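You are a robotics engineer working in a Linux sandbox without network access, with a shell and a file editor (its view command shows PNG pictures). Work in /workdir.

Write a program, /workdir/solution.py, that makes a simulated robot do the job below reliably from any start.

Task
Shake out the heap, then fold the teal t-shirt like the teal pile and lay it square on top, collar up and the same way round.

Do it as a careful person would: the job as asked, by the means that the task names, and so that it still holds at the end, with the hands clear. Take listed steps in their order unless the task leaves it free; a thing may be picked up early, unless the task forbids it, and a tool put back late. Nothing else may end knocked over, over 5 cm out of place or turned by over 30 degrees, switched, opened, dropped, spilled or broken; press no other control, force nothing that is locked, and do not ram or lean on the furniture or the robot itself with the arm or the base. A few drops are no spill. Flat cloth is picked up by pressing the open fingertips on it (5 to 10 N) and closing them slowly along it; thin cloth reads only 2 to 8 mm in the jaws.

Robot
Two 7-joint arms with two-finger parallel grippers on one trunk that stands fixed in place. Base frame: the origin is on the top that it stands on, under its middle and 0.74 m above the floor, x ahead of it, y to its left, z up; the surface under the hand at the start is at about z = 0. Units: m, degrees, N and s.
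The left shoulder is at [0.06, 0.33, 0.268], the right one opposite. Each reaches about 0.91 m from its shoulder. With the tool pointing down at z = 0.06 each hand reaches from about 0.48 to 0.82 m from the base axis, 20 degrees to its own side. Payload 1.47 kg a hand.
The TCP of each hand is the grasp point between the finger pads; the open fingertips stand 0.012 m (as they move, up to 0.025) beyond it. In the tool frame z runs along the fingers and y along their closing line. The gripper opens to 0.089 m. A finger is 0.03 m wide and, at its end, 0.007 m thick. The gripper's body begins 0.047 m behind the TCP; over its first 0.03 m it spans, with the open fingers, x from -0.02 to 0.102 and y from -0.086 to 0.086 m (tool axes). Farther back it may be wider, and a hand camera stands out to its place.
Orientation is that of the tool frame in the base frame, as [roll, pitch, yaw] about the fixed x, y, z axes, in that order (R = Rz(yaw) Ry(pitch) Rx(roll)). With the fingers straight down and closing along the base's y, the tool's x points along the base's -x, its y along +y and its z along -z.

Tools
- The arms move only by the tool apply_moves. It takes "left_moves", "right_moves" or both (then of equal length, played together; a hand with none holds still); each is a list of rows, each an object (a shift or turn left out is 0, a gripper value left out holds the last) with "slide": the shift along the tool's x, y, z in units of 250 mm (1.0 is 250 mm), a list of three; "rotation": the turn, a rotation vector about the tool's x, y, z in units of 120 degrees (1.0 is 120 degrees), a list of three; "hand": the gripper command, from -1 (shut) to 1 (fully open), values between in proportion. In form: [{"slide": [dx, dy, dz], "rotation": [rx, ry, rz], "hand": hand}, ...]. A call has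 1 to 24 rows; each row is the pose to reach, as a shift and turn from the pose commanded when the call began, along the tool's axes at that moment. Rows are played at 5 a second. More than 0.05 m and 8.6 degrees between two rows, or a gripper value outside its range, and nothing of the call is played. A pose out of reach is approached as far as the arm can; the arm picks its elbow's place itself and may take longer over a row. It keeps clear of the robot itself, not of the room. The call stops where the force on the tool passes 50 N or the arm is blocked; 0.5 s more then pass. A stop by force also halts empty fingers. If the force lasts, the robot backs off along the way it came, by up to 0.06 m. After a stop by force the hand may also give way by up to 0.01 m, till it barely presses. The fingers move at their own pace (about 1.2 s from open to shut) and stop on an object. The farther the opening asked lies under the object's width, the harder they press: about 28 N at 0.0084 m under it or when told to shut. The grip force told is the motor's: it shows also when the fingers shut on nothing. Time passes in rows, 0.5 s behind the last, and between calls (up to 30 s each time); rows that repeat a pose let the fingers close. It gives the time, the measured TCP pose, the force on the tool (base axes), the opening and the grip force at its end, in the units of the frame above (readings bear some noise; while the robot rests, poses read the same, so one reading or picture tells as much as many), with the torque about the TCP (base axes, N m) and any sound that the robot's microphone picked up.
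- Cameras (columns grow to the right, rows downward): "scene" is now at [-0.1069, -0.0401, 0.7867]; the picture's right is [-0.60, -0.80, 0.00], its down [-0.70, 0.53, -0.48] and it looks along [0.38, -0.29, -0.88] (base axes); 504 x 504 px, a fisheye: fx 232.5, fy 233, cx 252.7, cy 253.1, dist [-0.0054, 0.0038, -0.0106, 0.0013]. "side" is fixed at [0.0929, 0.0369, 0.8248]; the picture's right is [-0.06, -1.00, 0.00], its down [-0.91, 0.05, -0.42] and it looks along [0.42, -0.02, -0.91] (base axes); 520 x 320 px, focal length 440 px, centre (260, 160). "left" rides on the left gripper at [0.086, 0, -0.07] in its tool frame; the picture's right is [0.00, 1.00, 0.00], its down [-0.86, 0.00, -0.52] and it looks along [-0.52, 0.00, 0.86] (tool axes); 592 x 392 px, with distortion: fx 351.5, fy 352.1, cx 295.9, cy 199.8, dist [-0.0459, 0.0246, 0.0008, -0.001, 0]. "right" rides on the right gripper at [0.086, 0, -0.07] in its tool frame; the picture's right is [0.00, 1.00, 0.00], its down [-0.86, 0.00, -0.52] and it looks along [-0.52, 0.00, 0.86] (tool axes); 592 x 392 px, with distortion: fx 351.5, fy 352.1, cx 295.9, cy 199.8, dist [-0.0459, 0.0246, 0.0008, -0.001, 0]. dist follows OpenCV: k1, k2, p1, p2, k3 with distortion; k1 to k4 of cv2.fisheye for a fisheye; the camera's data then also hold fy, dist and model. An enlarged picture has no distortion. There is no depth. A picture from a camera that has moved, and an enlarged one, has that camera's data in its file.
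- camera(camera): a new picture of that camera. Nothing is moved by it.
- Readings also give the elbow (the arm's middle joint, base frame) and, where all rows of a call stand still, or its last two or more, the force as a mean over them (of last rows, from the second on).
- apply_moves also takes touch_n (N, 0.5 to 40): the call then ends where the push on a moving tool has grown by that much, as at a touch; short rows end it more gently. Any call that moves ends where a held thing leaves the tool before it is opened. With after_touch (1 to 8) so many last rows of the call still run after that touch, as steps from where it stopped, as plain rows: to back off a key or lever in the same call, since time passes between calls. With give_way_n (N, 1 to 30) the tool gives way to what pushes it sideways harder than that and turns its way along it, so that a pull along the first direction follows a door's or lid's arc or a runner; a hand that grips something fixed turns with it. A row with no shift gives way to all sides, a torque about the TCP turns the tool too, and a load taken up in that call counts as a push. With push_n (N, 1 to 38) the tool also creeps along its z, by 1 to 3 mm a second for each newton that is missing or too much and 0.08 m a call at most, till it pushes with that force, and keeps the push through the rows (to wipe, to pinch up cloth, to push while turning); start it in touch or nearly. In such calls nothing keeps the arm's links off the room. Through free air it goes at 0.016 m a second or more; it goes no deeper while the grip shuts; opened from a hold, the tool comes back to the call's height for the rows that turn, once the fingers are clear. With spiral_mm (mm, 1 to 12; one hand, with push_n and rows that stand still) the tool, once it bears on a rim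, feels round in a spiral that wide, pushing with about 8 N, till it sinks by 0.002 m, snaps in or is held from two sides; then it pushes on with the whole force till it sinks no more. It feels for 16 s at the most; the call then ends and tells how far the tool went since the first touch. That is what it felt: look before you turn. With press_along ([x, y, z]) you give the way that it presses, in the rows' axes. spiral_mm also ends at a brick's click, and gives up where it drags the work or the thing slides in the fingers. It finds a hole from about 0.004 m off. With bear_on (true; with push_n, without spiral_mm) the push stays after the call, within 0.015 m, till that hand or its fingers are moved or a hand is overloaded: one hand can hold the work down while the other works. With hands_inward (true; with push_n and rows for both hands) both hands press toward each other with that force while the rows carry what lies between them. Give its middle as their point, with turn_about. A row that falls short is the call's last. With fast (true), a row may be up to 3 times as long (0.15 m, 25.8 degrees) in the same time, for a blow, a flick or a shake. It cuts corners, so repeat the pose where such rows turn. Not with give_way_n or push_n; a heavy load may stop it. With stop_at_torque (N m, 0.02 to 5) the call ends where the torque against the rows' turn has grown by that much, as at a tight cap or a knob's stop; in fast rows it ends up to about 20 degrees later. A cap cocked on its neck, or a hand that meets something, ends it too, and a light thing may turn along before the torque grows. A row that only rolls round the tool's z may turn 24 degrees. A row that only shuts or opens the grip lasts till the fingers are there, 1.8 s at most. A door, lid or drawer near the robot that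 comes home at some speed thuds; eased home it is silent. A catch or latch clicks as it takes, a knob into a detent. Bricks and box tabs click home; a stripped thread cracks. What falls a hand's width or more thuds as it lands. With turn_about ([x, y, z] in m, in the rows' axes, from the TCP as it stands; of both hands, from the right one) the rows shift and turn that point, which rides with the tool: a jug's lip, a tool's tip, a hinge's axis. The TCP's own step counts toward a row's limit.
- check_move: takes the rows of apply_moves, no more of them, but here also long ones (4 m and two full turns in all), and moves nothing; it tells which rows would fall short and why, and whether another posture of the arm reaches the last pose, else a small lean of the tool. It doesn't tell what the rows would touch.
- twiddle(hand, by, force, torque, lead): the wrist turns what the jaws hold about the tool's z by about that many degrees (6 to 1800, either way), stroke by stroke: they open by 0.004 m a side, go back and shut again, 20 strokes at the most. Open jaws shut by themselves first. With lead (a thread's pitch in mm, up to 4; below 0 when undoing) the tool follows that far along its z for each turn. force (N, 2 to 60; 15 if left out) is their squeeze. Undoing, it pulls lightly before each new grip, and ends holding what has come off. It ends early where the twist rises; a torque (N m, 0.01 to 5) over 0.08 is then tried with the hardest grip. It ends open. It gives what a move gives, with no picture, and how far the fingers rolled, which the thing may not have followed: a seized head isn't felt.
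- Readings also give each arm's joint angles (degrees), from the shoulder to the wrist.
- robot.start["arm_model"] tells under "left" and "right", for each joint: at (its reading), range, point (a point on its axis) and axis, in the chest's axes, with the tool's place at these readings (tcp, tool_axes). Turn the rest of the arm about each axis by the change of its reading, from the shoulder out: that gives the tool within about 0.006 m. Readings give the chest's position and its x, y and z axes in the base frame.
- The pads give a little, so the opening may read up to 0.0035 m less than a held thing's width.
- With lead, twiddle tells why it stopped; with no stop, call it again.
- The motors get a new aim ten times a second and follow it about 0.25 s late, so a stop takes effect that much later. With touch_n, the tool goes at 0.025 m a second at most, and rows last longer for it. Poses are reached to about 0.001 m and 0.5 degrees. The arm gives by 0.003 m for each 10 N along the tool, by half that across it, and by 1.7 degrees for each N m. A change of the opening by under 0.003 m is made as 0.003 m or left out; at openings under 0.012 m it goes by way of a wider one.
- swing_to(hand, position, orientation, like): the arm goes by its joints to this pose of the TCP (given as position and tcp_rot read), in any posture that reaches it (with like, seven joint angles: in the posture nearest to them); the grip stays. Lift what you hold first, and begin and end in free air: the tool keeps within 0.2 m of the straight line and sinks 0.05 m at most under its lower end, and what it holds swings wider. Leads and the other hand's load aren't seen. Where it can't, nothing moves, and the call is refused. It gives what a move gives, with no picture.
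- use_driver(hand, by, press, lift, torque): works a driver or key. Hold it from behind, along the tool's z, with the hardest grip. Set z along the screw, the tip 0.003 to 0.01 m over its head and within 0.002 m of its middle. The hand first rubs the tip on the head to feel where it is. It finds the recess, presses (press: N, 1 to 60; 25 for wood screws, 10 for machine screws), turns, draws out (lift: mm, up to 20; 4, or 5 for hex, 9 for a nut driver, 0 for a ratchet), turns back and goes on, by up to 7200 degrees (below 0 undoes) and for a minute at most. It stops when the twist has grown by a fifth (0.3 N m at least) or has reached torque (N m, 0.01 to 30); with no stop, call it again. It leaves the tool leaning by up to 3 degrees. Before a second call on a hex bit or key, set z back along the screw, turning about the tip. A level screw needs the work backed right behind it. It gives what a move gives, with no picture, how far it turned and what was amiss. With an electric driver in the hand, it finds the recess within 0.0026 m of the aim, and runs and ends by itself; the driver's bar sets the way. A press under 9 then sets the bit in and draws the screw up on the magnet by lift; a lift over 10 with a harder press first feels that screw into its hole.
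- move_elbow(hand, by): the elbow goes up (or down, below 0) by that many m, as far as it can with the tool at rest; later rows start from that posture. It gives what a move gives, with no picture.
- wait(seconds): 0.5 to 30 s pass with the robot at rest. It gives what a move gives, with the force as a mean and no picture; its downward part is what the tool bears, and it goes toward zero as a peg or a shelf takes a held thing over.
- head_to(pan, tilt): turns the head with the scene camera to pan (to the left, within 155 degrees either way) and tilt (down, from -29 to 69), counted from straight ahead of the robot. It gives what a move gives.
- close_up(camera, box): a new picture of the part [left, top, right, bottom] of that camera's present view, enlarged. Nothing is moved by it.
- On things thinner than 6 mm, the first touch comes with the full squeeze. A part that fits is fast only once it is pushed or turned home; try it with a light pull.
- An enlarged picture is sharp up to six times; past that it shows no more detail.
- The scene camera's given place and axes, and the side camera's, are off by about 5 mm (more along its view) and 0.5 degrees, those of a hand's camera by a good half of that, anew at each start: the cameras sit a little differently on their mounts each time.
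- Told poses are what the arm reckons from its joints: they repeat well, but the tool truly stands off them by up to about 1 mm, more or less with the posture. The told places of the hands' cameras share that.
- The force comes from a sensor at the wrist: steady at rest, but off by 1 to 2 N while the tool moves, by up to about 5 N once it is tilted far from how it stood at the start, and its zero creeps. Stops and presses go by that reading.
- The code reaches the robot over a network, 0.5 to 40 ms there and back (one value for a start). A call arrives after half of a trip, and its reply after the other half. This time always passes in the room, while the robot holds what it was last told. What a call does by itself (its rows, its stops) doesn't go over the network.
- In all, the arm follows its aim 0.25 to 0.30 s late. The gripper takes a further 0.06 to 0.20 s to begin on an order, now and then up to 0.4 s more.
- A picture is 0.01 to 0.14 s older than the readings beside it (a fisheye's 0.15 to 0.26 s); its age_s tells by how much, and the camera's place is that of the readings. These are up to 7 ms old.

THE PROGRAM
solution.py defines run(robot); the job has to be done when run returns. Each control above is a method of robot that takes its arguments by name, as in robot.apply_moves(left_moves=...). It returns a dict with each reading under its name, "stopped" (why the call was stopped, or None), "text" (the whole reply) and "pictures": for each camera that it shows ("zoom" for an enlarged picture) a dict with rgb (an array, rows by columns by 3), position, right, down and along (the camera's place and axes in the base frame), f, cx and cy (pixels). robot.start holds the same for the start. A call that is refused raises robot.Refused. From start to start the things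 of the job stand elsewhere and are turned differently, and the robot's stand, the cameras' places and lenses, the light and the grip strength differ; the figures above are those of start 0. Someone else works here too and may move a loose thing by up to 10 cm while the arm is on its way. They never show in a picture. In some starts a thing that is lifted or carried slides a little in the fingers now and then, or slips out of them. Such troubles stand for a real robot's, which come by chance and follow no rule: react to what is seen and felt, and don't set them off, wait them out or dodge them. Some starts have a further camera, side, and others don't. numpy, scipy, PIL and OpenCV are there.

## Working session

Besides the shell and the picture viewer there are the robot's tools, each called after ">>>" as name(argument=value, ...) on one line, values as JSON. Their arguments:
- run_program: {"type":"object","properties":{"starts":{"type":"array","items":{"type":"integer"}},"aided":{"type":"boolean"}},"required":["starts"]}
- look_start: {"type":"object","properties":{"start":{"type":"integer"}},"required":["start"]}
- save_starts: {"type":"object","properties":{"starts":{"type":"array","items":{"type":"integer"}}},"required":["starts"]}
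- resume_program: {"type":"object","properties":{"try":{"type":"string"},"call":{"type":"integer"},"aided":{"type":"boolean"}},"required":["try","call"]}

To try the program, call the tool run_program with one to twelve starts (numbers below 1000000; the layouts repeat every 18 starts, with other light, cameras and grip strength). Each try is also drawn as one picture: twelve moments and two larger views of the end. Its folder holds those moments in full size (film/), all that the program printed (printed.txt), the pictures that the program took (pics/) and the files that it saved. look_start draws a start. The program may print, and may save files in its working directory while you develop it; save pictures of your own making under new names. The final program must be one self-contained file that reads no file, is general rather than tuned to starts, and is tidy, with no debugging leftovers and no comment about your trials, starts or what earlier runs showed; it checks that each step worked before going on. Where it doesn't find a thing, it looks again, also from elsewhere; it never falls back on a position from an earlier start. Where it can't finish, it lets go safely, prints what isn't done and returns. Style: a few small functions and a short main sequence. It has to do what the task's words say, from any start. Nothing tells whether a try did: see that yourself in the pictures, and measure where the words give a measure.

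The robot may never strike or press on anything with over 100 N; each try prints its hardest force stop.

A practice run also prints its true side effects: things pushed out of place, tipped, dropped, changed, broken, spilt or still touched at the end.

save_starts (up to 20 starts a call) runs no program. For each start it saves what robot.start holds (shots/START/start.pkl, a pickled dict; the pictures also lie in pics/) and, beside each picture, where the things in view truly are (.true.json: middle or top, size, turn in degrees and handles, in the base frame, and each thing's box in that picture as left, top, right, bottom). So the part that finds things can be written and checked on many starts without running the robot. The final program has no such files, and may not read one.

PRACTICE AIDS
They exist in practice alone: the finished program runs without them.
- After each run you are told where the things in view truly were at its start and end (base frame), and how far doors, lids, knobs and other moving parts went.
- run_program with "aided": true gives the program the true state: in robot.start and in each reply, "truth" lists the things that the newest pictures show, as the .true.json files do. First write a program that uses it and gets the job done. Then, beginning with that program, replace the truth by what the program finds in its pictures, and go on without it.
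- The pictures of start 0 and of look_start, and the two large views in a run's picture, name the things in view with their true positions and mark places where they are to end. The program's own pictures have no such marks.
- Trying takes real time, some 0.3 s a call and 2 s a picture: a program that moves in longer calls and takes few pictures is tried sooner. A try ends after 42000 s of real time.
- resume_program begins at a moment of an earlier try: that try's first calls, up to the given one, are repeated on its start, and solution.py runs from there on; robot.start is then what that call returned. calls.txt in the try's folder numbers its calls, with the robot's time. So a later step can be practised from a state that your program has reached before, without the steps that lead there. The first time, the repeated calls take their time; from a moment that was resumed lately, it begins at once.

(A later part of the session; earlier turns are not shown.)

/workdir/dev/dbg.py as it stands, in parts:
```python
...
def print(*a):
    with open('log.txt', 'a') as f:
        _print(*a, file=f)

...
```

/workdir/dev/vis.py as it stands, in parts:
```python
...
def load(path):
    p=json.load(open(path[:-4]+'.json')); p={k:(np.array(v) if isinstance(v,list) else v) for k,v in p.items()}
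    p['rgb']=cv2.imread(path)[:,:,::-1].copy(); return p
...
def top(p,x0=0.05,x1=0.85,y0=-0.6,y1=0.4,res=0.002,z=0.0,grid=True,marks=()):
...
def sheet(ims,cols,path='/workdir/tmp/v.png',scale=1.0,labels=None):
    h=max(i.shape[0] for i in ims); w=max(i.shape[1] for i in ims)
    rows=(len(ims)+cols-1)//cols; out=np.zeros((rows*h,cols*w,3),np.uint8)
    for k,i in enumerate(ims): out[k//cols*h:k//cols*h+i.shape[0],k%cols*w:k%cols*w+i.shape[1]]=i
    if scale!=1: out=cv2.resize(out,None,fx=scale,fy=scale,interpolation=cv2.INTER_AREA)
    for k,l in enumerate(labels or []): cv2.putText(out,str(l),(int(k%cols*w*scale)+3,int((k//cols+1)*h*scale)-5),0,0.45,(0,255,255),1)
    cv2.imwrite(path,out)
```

View /workdir/tmp/v.png

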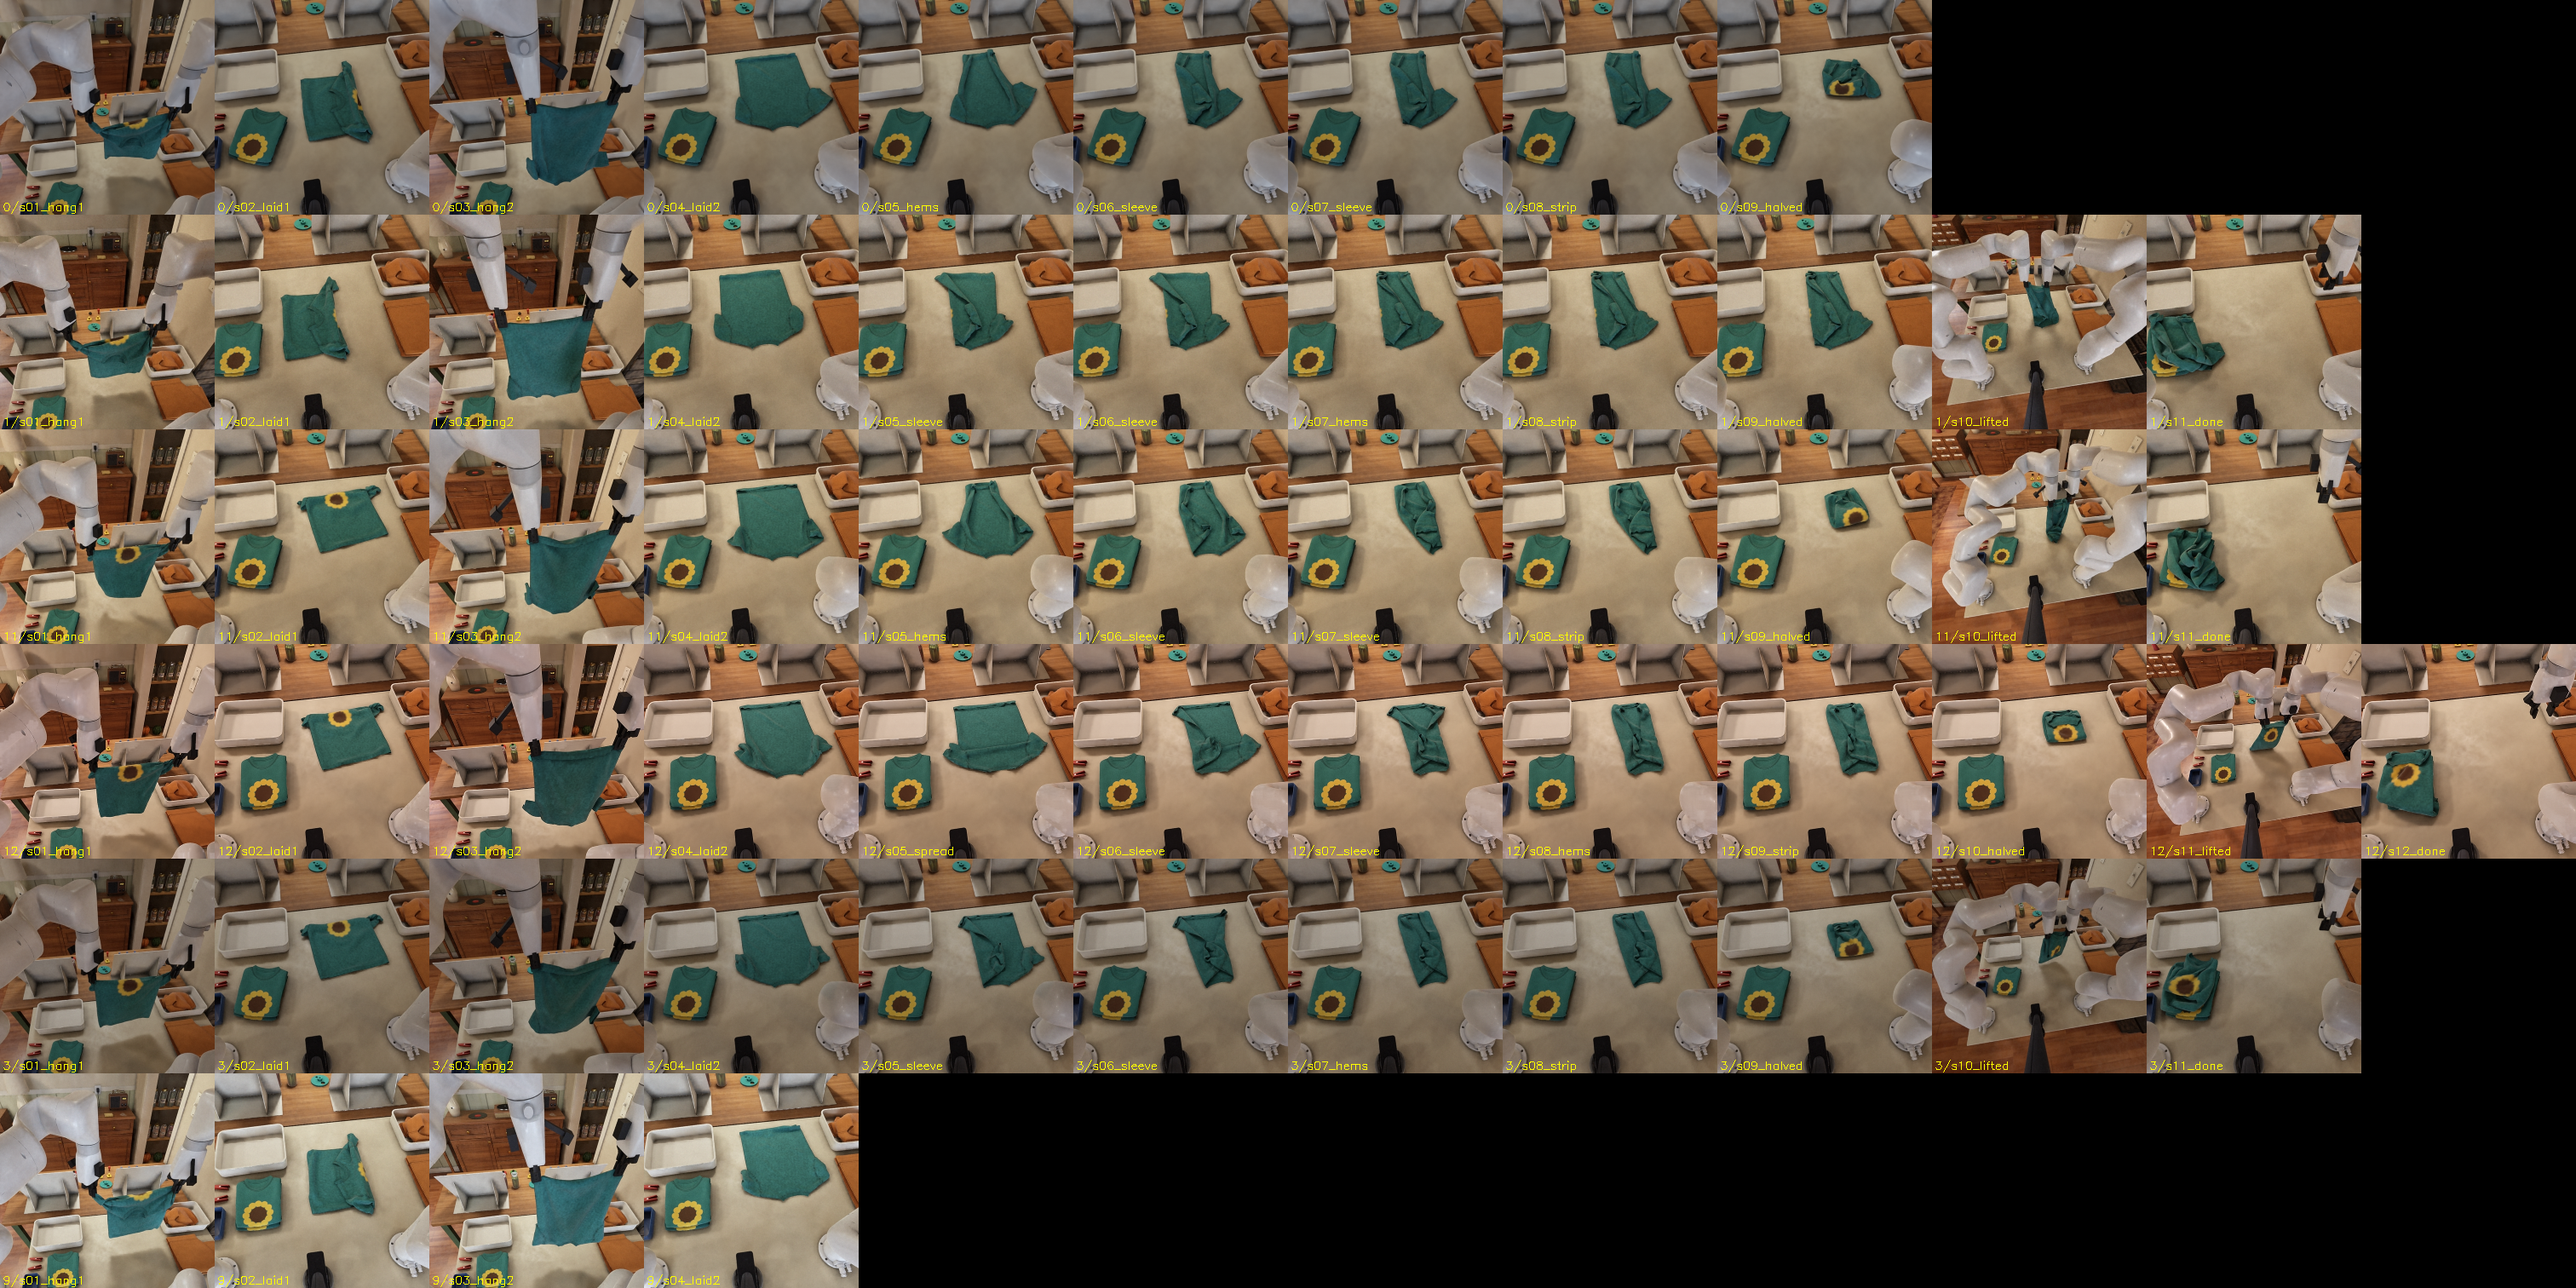

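```bash
cd /workdir && cat dev/vis.py && python3 - <<'E'
import sys,glob,pickle
sys.path.insert(0,'dev')
from vis import *
import inspect
E
```

```text
import numpy as np, cv2, json, pickle, glob
def load(path):
    p=json.load(open(path[:-4]+'.json')); p={k:(np.array(v) if isinstance(v,list) else v) for k,v in p.items()}
    p['rgb']=cv2.imread(path)[:,:,::-1].copy(); return p
def project(p,X):
    d=np.asarray(X,float)-p['position']
    x,y,z=d@p['right'],d@p['down'],d@p['along']
    x,y=x/z,y/z
    if p.get('model')=='fisheye':
        r=np.hypot(x,y)+1e-12; t=np.arctan(r); k=p['dist']; s=t*(1+k[0]*t**2+k[1]*t**4+k[2]*t**6+k[3]*t**8)/r; x,y=x*s,y*s
    elif p.get('model')=='radial':
        k1,k2,p1,p2,k3=p['dist']; r2=x*x+y*y; s=1+k1*r2+k2*r2**2+k3*r2**3
        x,y=x*s+2*p1*x*y+p2*(r2+2*x*x),y*s+p1*(r2+2*y*y)+2*p2*x*y
    return np.stack([p['f']*x+p['cx'],p.get('fy',p['f'])*y+p['cy']],-1)
def top(p,x0=0.05,x1=0.85,y0=-0.6,y1=0.4,res=0.002,z=0.0,grid=True,marks=()):
    xs=np.arange(x1,x0,-res); ys=np.arange(y1,y0,-res)
    X,Y=np.meshgrid(xs,ys,indexing='ij')
    uv=project(p,np.stack([X,Y,np.full_like(X,z)],-1)).astype(np.float32)
    im=cv2.remap(p['rgb'][:,:,::-1].copy(),uv[...,0],uv[...,1],cv2.INTER_CUBIC)
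    px=lambda q:(int(round((y1-q[1])/res)),int(round((x1-q[0])/res)))
    if grid:
        for x in np.arange(np.ceil(x0*10)/10,x1,0.1):
            cv2.putText(im,'%.1f'%x,(0,px((x,0))[1]+4),0,0.4,(0,0,255),1)
            for y in np.arange(np.ceil(y0*10)/10,y1,0.1): cv2.drawMarker(im,px((x,y)),(0,0,255),cv2.MARKER_CROSS,5)
        for y in np.arange(np.ceil(y0*10)/10,y1,0.1): cv2.putText(im,'%.1f'%y,(px((0,y))[0]-12,12),0,0.4,(0,0,255),1)
    for i,m in enumerate(marks):
        cv2.circle(im,px(m),3,(255,0,255),-1); cv2.putText(im,str(i),(px(m)[0]+4,px(m)[1]),0,0.45,(255,255,255),1)
    return im
def sheet(ims,cols,path='/workdir/tmp/v.png',scale=1.0,labels=None):
    h=max(i.shape[0] for i in ims); w=max(i.shape[1] for i in ims)
    rows=(len(ims)+cols-1)//cols; out=np.zeros((rows*h,cols*w,3),np.uint8)
    for k,i in enumerate(ims): out[k//cols*h:k//cols*h+i.shape[0],k%cols*w:k%cols*w+i.shape[1]]=i
    if scale!=1: out=cv2.resize(out,None,fx=scale,fy=scale,interpolation=cv2.INTER_AREA)
    for k,l in enumerate(labels or []): cv2.putText(out,str(l),(int(k%cols*w*scale)+3,int((k//cols+1)*h*scale)-5),0,0.45,(0,255,255),1)
    cv2.imwrite(path,out)
```

```bash
cd /workdir && cat > dev/tops.py <<'E'
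import sys,glob,os
sys.path.insert(0,'/workdir/dev')
from vis import *
# usage: tops.py 'glob' cols [x0 x1 y0 y1 res]
fs=[]
for g in sys.argv[1].split(','): fs+=sorted(glob.glob('/workdir/runs/'+g+'.pkl'))
cols=int(sys.argv[2]); a=[float(v) for v in sys.argv[3:]] or [0.2,0.76,-0.47,0.07,0.0012]
ims=[];labels=[]
for f in fs:
    p,t,r=pickle.load(open(f,'rb'))
    p={k:(np.array(v) if isinstance(v,list) else v) for k,v in p.items()}
    s=[x for x in (t or []) if x['name']=='teal t-shirt']
    marks=(s[0]['own_corners']+[s[0]['neck']]) if s else ()
    dy=0.1 if f.split('start')[-1].split('/')[0] in('1','7') else 0
    im=top(p,a[0],a[1],a[2]+dy,a[3]+dy,a[4],z=a[5] if len(a)>5 else 0.004,marks=marks)
    im=np.clip(im.astype(np.float32)*min(2.5,190/np.percentile(im,90)),0,255).astype(np.uint8)
    ims.append(im); labels.append(f.split('start')[-1][:-4])
sheet(ims,cols,labels=labels)
E
python3 dev/tops.py '008*/*laid2' 3
```

```text
(no output)
```

View /workdir/tmp/v.png

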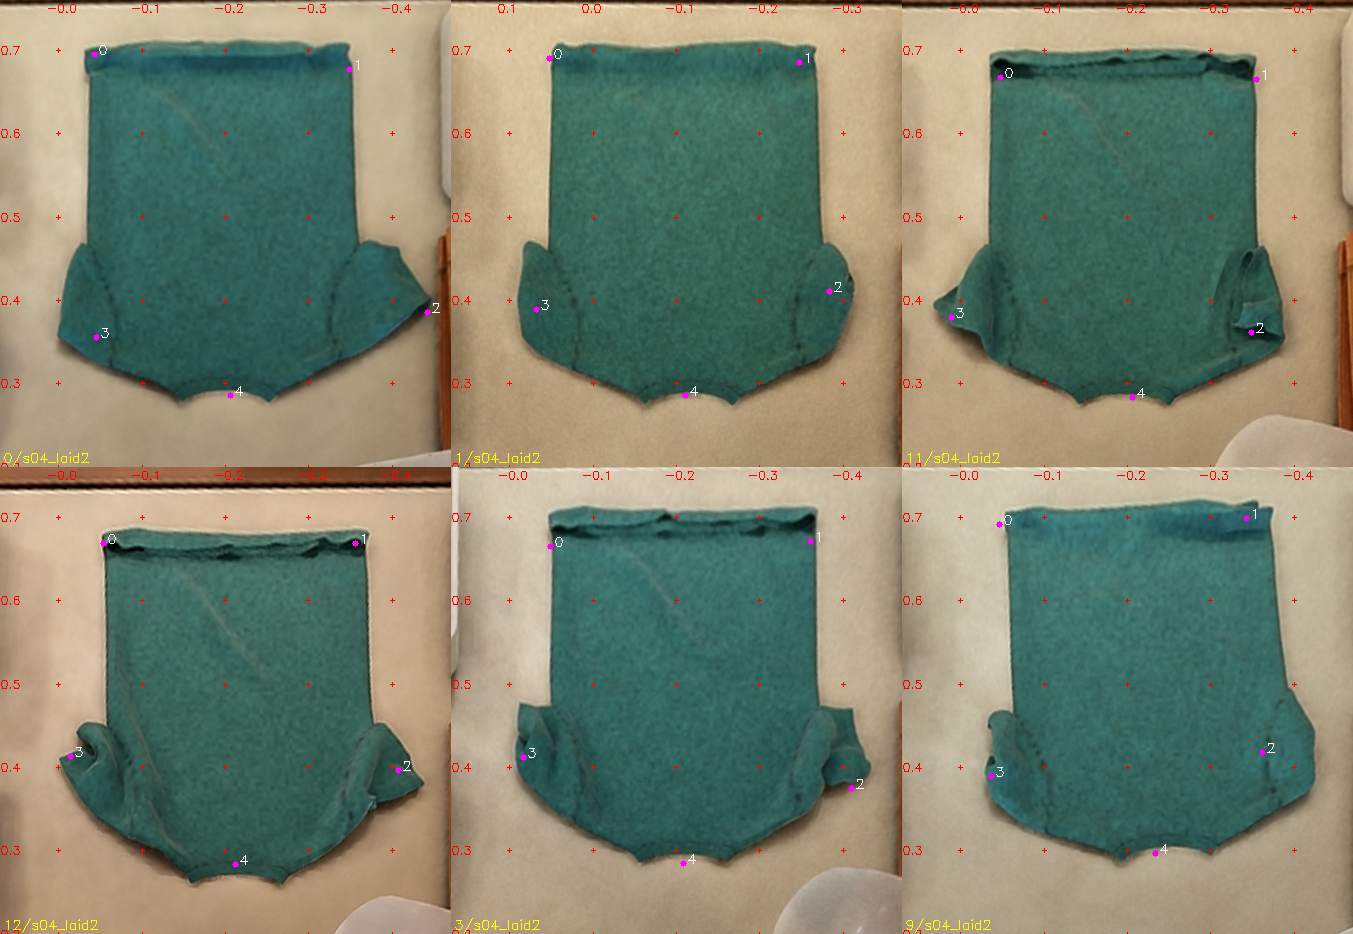

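```bash
cd /workdir && python3 dev/tops.py '008_start3/s0[5-79]*,008_start12/s0[5-8]*,008_start11/s0[5-79]*,008_start0/s0[5-79]*' 4 0.2 0.76 -0.47 0.07 0.0013
```

```text
(no output)
```

View /workdir/tmp/v.png

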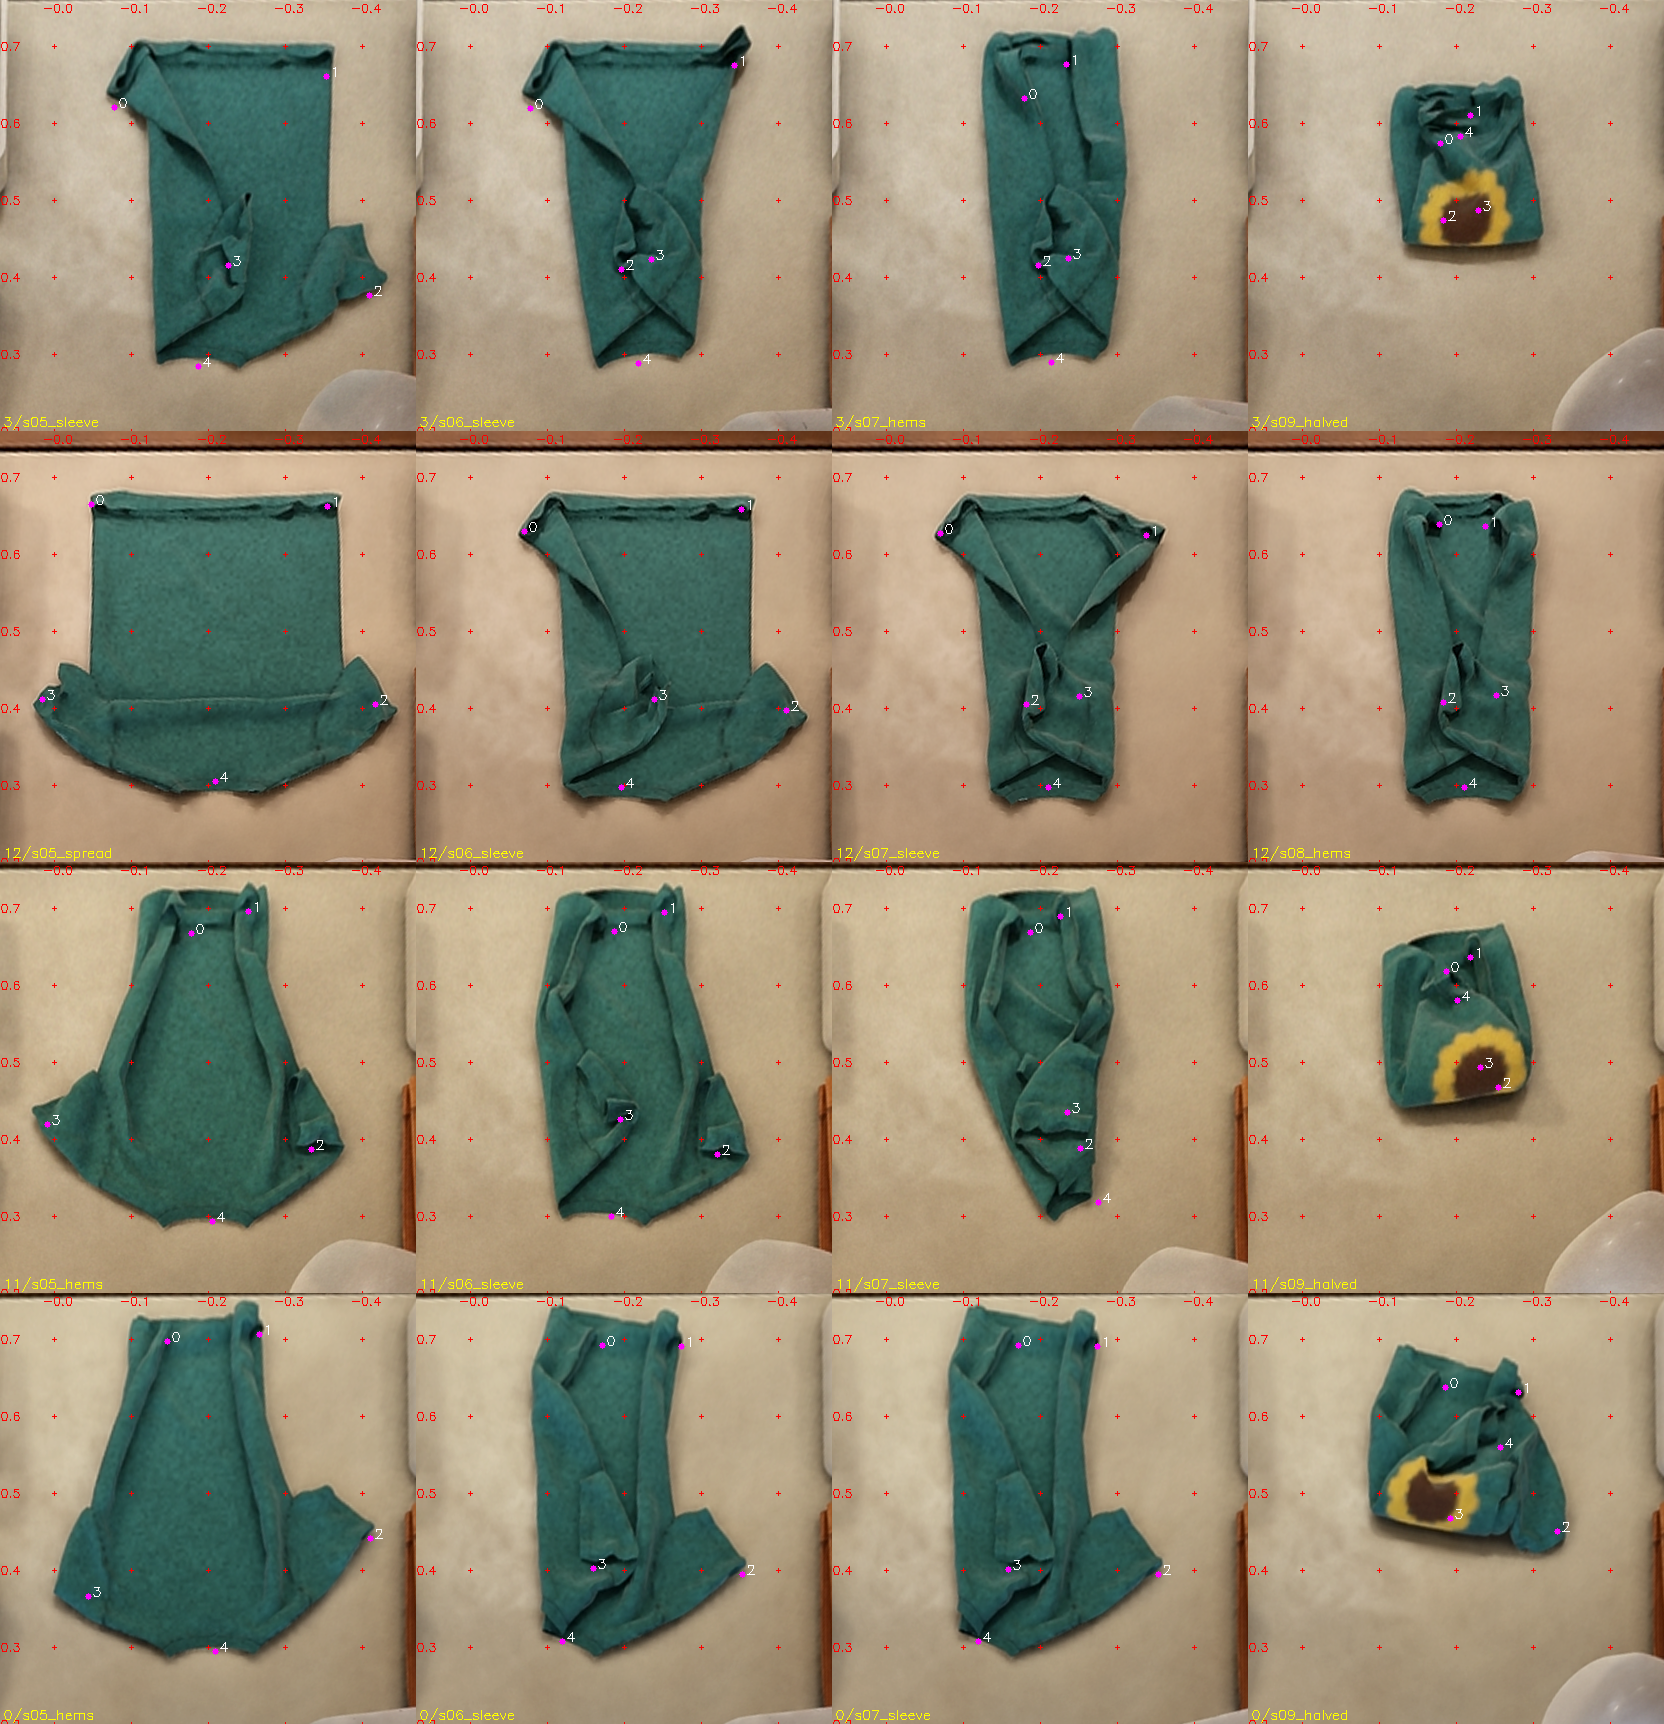

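```bash
cd /workdir && python3 dev/tops.py '008_start12/s10*,008_start12/s12*,008_start3/s11*,008_start11/s11*' 2 0.1 0.7 -0.35 0.35 0.001 0.04
```

```text
(no output)
```

View /workdir/tmp/v.png

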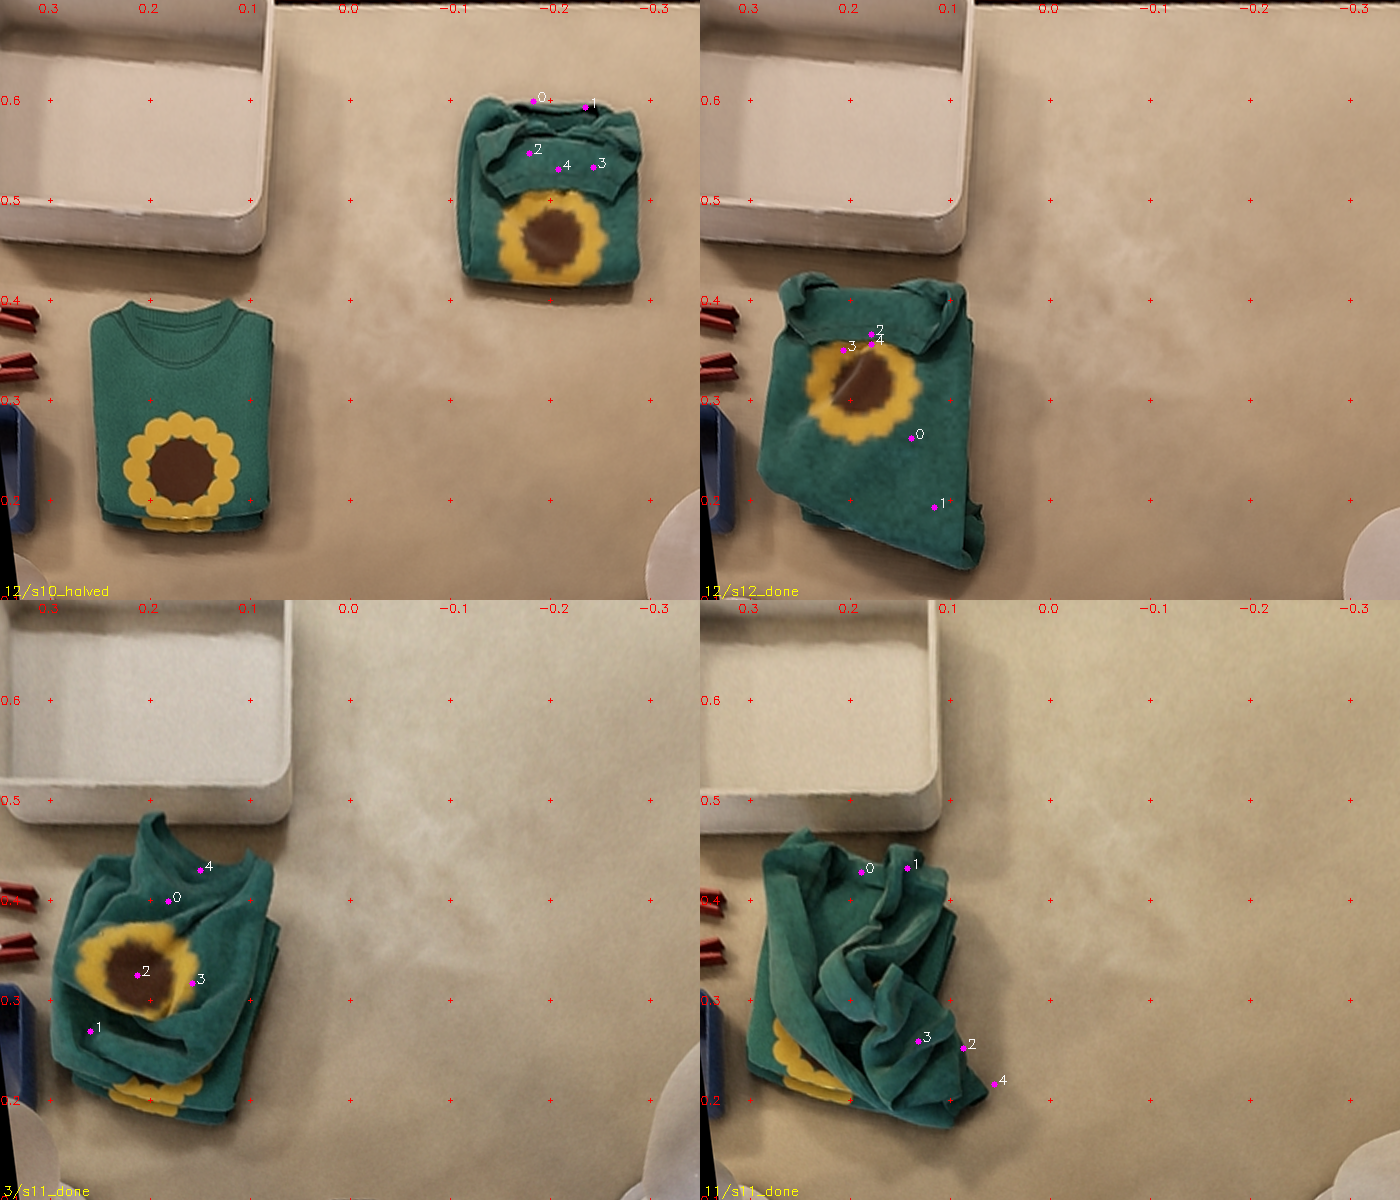

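View /workdir/runs/008_start12/film.png

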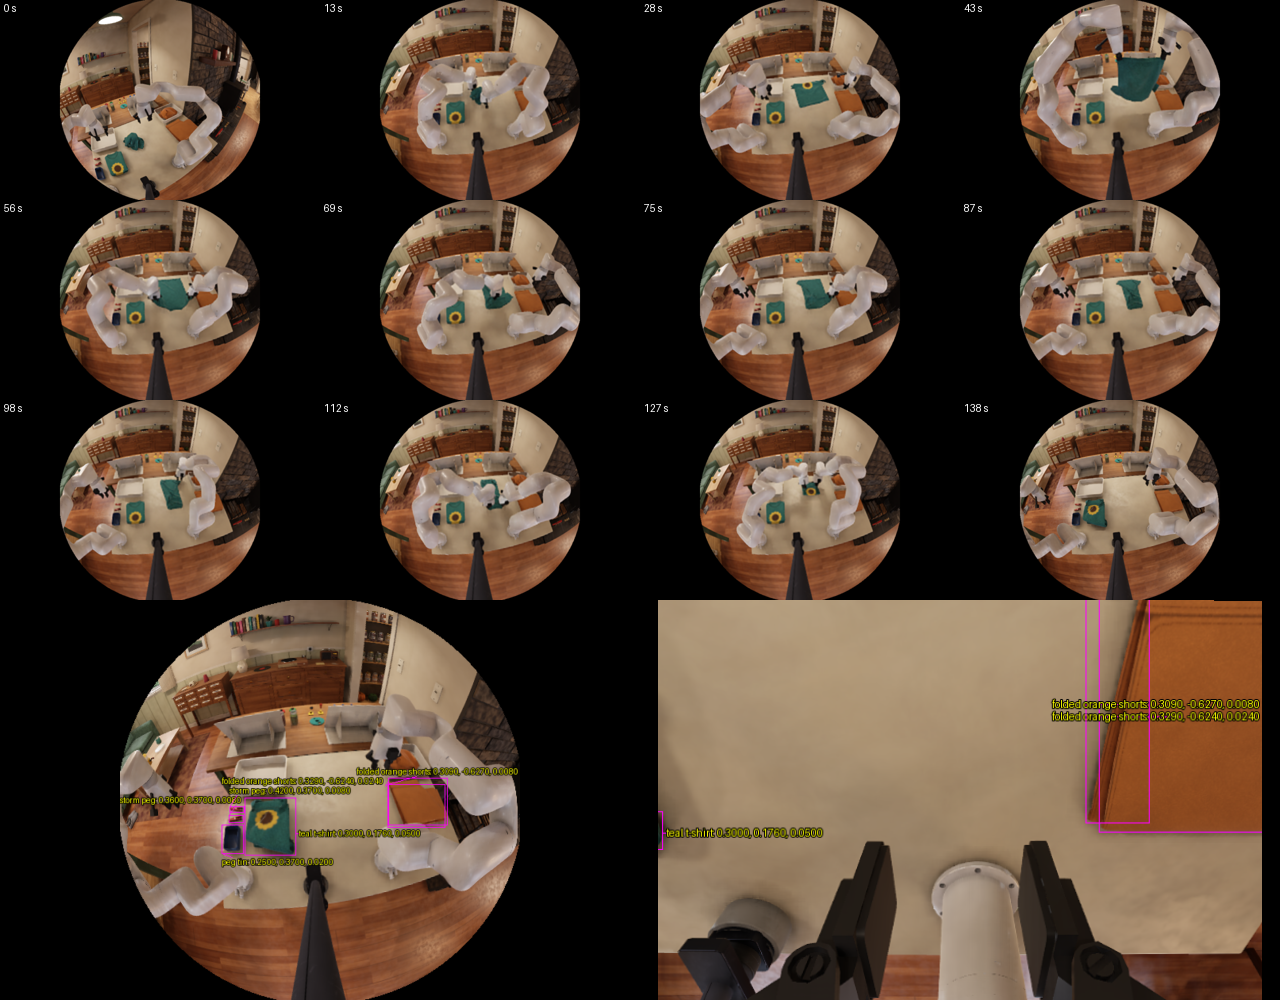

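```bash
cd /workdir
python3 - <<'E'
import json,glob,numpy as np
for i in range(18):
    T={}
    for f in glob.glob(f'shots/{i}/pics/*.true.json')+glob.glob(f'shots/{i}/*.true.json'):
        t=json.load(open(f))
        t=t if isinstance(t,list) else t.get('things',t)
        for x in t: T[(x['name'],round(x['centre'][2],3),round(x['centre'][1],1))]=x
    p=max([x for x in T.values() if x['name']=='folded teal t-shirt'],key=lambda x:x['centre'][2],default=None)
    s=[x for x in T.values() if x['name']=='teal t-shirt']
    tr=[(x['centre'][:2],x.get('size')) for x in T.values() if x['name']=='laundry tray']
    o=[x['centre'][:2] for x in T.values() if 'folded orange' in x['name']]
    if p:
        a=np.radians(p['yaw']+90); e=np.array([np.cos(a),np.sin(a)]); n=np.array([-e[1],e[0]]); c=np.array(p['centre'][:2])
        L=c-0.1*e+0.065*n
        ymin=min((c+i_*0.115*e-0.095*n)[1] for i_ in(-1,1))
        print(i,c,p['yaw']+90,'leftpinch',L.round(3),'radial %.3f'%np.hypot(*(L-[0.06,0.33])),'ymin %.3f'%ymin,s[0]['centre'][:2] if s else None,tr,o[:1])
    else: print(i,None)
E
cat dev/fake.py
```

```text
0 [0.304 0.184] -20.0 leftpinch [0.232 0.279] radial 0.180 ymin 0.055 [0.441, -0.067] [([0.619, 0.245], [0.3, 0.23, 0.06])] []
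1 [0.319 0.274] -1.0 leftpinch [0.22  0.341] radial 0.161 ymin 0.177 [0.441, 0.033] [([0.597, 0.339], [0.3, 0.23, 0.06])] []
2 [0.328 0.176] 5.0 leftpinch [0.223 0.232] radial 0.190 ymin 0.071 [0.441, -0.067] [([0.62, 0.26], [0.3, 0.23, 0.06])] []
3 [0.306 0.182] -13.0 leftpinch [0.223 0.268] radial 0.175 ymin 0.064 [0.459, -0.073] [([0.61, 0.212], [0.3, 0.23, 0.06])] []
4 [0.325 0.172] -7.0 leftpinch [0.234 0.249] radial 0.192 ymin 0.064 [0.441, -0.067] [([0.61, 0.237], [0.3, 0.23, 0.06])] []
5 [0.288 0.194] -7.0 leftpinch [0.197 0.271] radial 0.149 ymin 0.086 [0.441, -0.067] [([0.61, 0.256], [0.3, 0.23, 0.06])] []
6 [0.293 0.237] 14.0 leftpinch [0.18  0.276] radial 0.132 ymin 0.117 [0.391, -0.017] [([0.57, 0.31], [0.3, 0.23, 0.06])] []
7 [0.284 0.28 ] -4.0 leftpinch [0.189 0.352] radial 0.131 ymin 0.177 [0.441, 0.033] [] []
8 [0.302 0.167] 21.0 leftpinch [0.185 0.192] radial 0.187 ymin 0.037 [0.441, -0.067] [([0.603, 0.247], [0.3, 0.23, 0.06])] [[0.329, -0.624]]
9 [0.326 0.198] 1.0 leftpinch [0.225 0.261] radial 0.179 ymin 0.101 [0.441, -0.067] [([0.593, 0.233], [0.3, 0.23, 0.06])] []
10 [0.344 0.176] 7.0 leftpinch [0.237 0.228] radial 0.204 ymin 0.068 [0.441, -0.067] [([0.615, 0.244], [0.3, 0.23, 0.06]), ([0.62, -0.62], [0.3, 0.23, 0.06])] [[0.329, -0.624]]
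11 [0.324 0.196] -13.0 leftpinch [0.241 0.282] radial 0.187 ymin 0.078 [0.459, -0.073] [([0.607, 0.254], [0.3, 0.23, 0.06])] []
12 [0.31  0.172] 1.0 leftpinch [0.209 0.235] radial 0.176 ymin 0.075 [0.459, -0.073] [([0.608, 0.236], [0.3, 0.23, 0.06])] []
13 [0.302 0.146] -4.0 leftpinch [0.207 0.218] radial 0.185 ymin 0.043 [0.459, -0.073] [([0.602, 0.236], [0.3, 0.23, 0.06])] []
14 [0.322 0.145] 7.0 leftpinch [0.215 0.197] radial 0.204 ymin 0.037 [0.441, -0.067] [([0.605, 0.221], [0.3, 0.23, 0.06])] []
15 [0.347 0.146] 3.0 leftpinch [0.244 0.206] radial 0.222 ymin 0.045 [0.441, -0.067] [([0.611, 0.251], [0.3, 0.23, 0.06])] []
16 [0.295 0.157] 1.0 leftpinch [0.194 0.22 ] radial 0.173 ymin 0.060 [0.459, -0.073] [([0.595, 0.228], [0.3, 0.23, 0.06])] []
17 [0.3   0.167] -14.0 leftpinch [0.219 0.254] radial 0.176 ymin 0.047 [0.459, -0.073] [([0.599, 0.244], [0.3, 0.23, 0.06])] [[0.329, -0.624]]
"""Kinematics-free stand-in for the robot: checks row limits and reach, and catches plain bugs."""
import pickle, numpy as np, copy
from scipy.spatial.transform import Rotation as Rot
class Refused(Exception): pass
class Fake:
    Refused = Refused
    def __init__(self, sid, pics=None):
        self.start = pickle.load(open(f'/workdir/shots/{sid}/start.pkl', 'rb'))
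        import json
        self.start['truth'] = json.load(open(f'/workdir/shots/{sid}/pics/000_scene.true.json'))['things']
        self.r = {k: v for k, v in self.start.items() if k not in ('pictures', 'arm_model')}
        self.pics = pics or (lambda self, cam, box: (self.start['pictures']['scene'], self.start['truth']))
        self.calls = 0
    def reply(self, **kw):
        self.calls += 1
        return dict(copy.deepcopy(self.r), **kw)
    def head_to(self, pan, tilt):
        self.r['time'] += 1.5
        return self.reply(pictures={})
    def wait(self, seconds):
        self.r['time'] += seconds
        return self.reply(pictures={})
    def close_up(self, camera, box):
        p, t = self.pics(self, camera, box)
        return self.reply(pictures={'zoom': p}, truth=t)
    def camera(self, camera):
        p, t = self.pics(self, camera, None)
        return self.reply(pictures={camera: p}, truth=t)
    def apply_moves(self, left_moves=None, right_moves=None, fast=False, **kw):
        assert not (left_moves and right_moves) or len(left_moves) == len(right_moves)
        for h, rows in (('left', left_moves), ('right', right_moves)):
            if not rows: continue
            assert 1 <= len(rows) <= 24
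            p0 = np.array(self.r[h + '_position']); r0 = Rot.from_euler('xyz', self.r[h + '_tcp_rot'], degrees=True)
            lp, lr = p0, r0
            for i, row in enumerate(rows):
                p = p0 + r0.apply(np.array(row['slide']) * 0.25); r = r0 * Rot.from_rotvec(np.array(row['rotation']) * 120, degrees=True)
                d, a = np.linalg.norm(p - lp), np.degrees((lr.inv() * r).magnitude())
                if d > 0.05 * (3 if fast else 1) or a > 8.6 * (3 if fast else 1): raise Refused(f'{h} row {i}: {d:.3f} {a:.1f}')
                if 'hand' in row: self.r[h + '_gripper_width'] = max(0.006, (row['hand'] + 1) * 0.0445); self.r['time'] += 0.3 * (d < 1e-3)
                lp, lr = p, r
            if 'push_n' in kw or 'touch_n' in kw: lp = np.array([lp[0], lp[1], max(0.028, lp[2] - 0.02)])
            self.r[h + '_position'] = lp.tolist(); self.r[h + '_tcp_rot'] = lr.as_euler('xyz', degrees=True).tolist()
        self.r['time'] += 0.55 + 0.2 * len(left_moves or right_moves)
        return self.reply(pictures={})
```

```bash
cd /workdir && python3 - <<'E'
import sys; sys.path.insert(0,'dev')
from vis import *
ims=[]
for f,box in (('runs/008_start12/s11_lifted.png',(200,80,360,260)),('runs/008_start3/s10_lifted.png',(200,80,360,260)),('runs/008_start12/s03_hang2.png',(200,200,480,480)),('runs/008_start1/s03_hang2.png',(150,200,430,480))):
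    im=cv2.imread(f)[box[1]:box[3],box[0]:box[2]]
    ims.append(cv2.resize(im,(500,500),interpolation=cv2.INTER_CUBIC))
sheet(ims,4)
E
```

```text
(no output)
```

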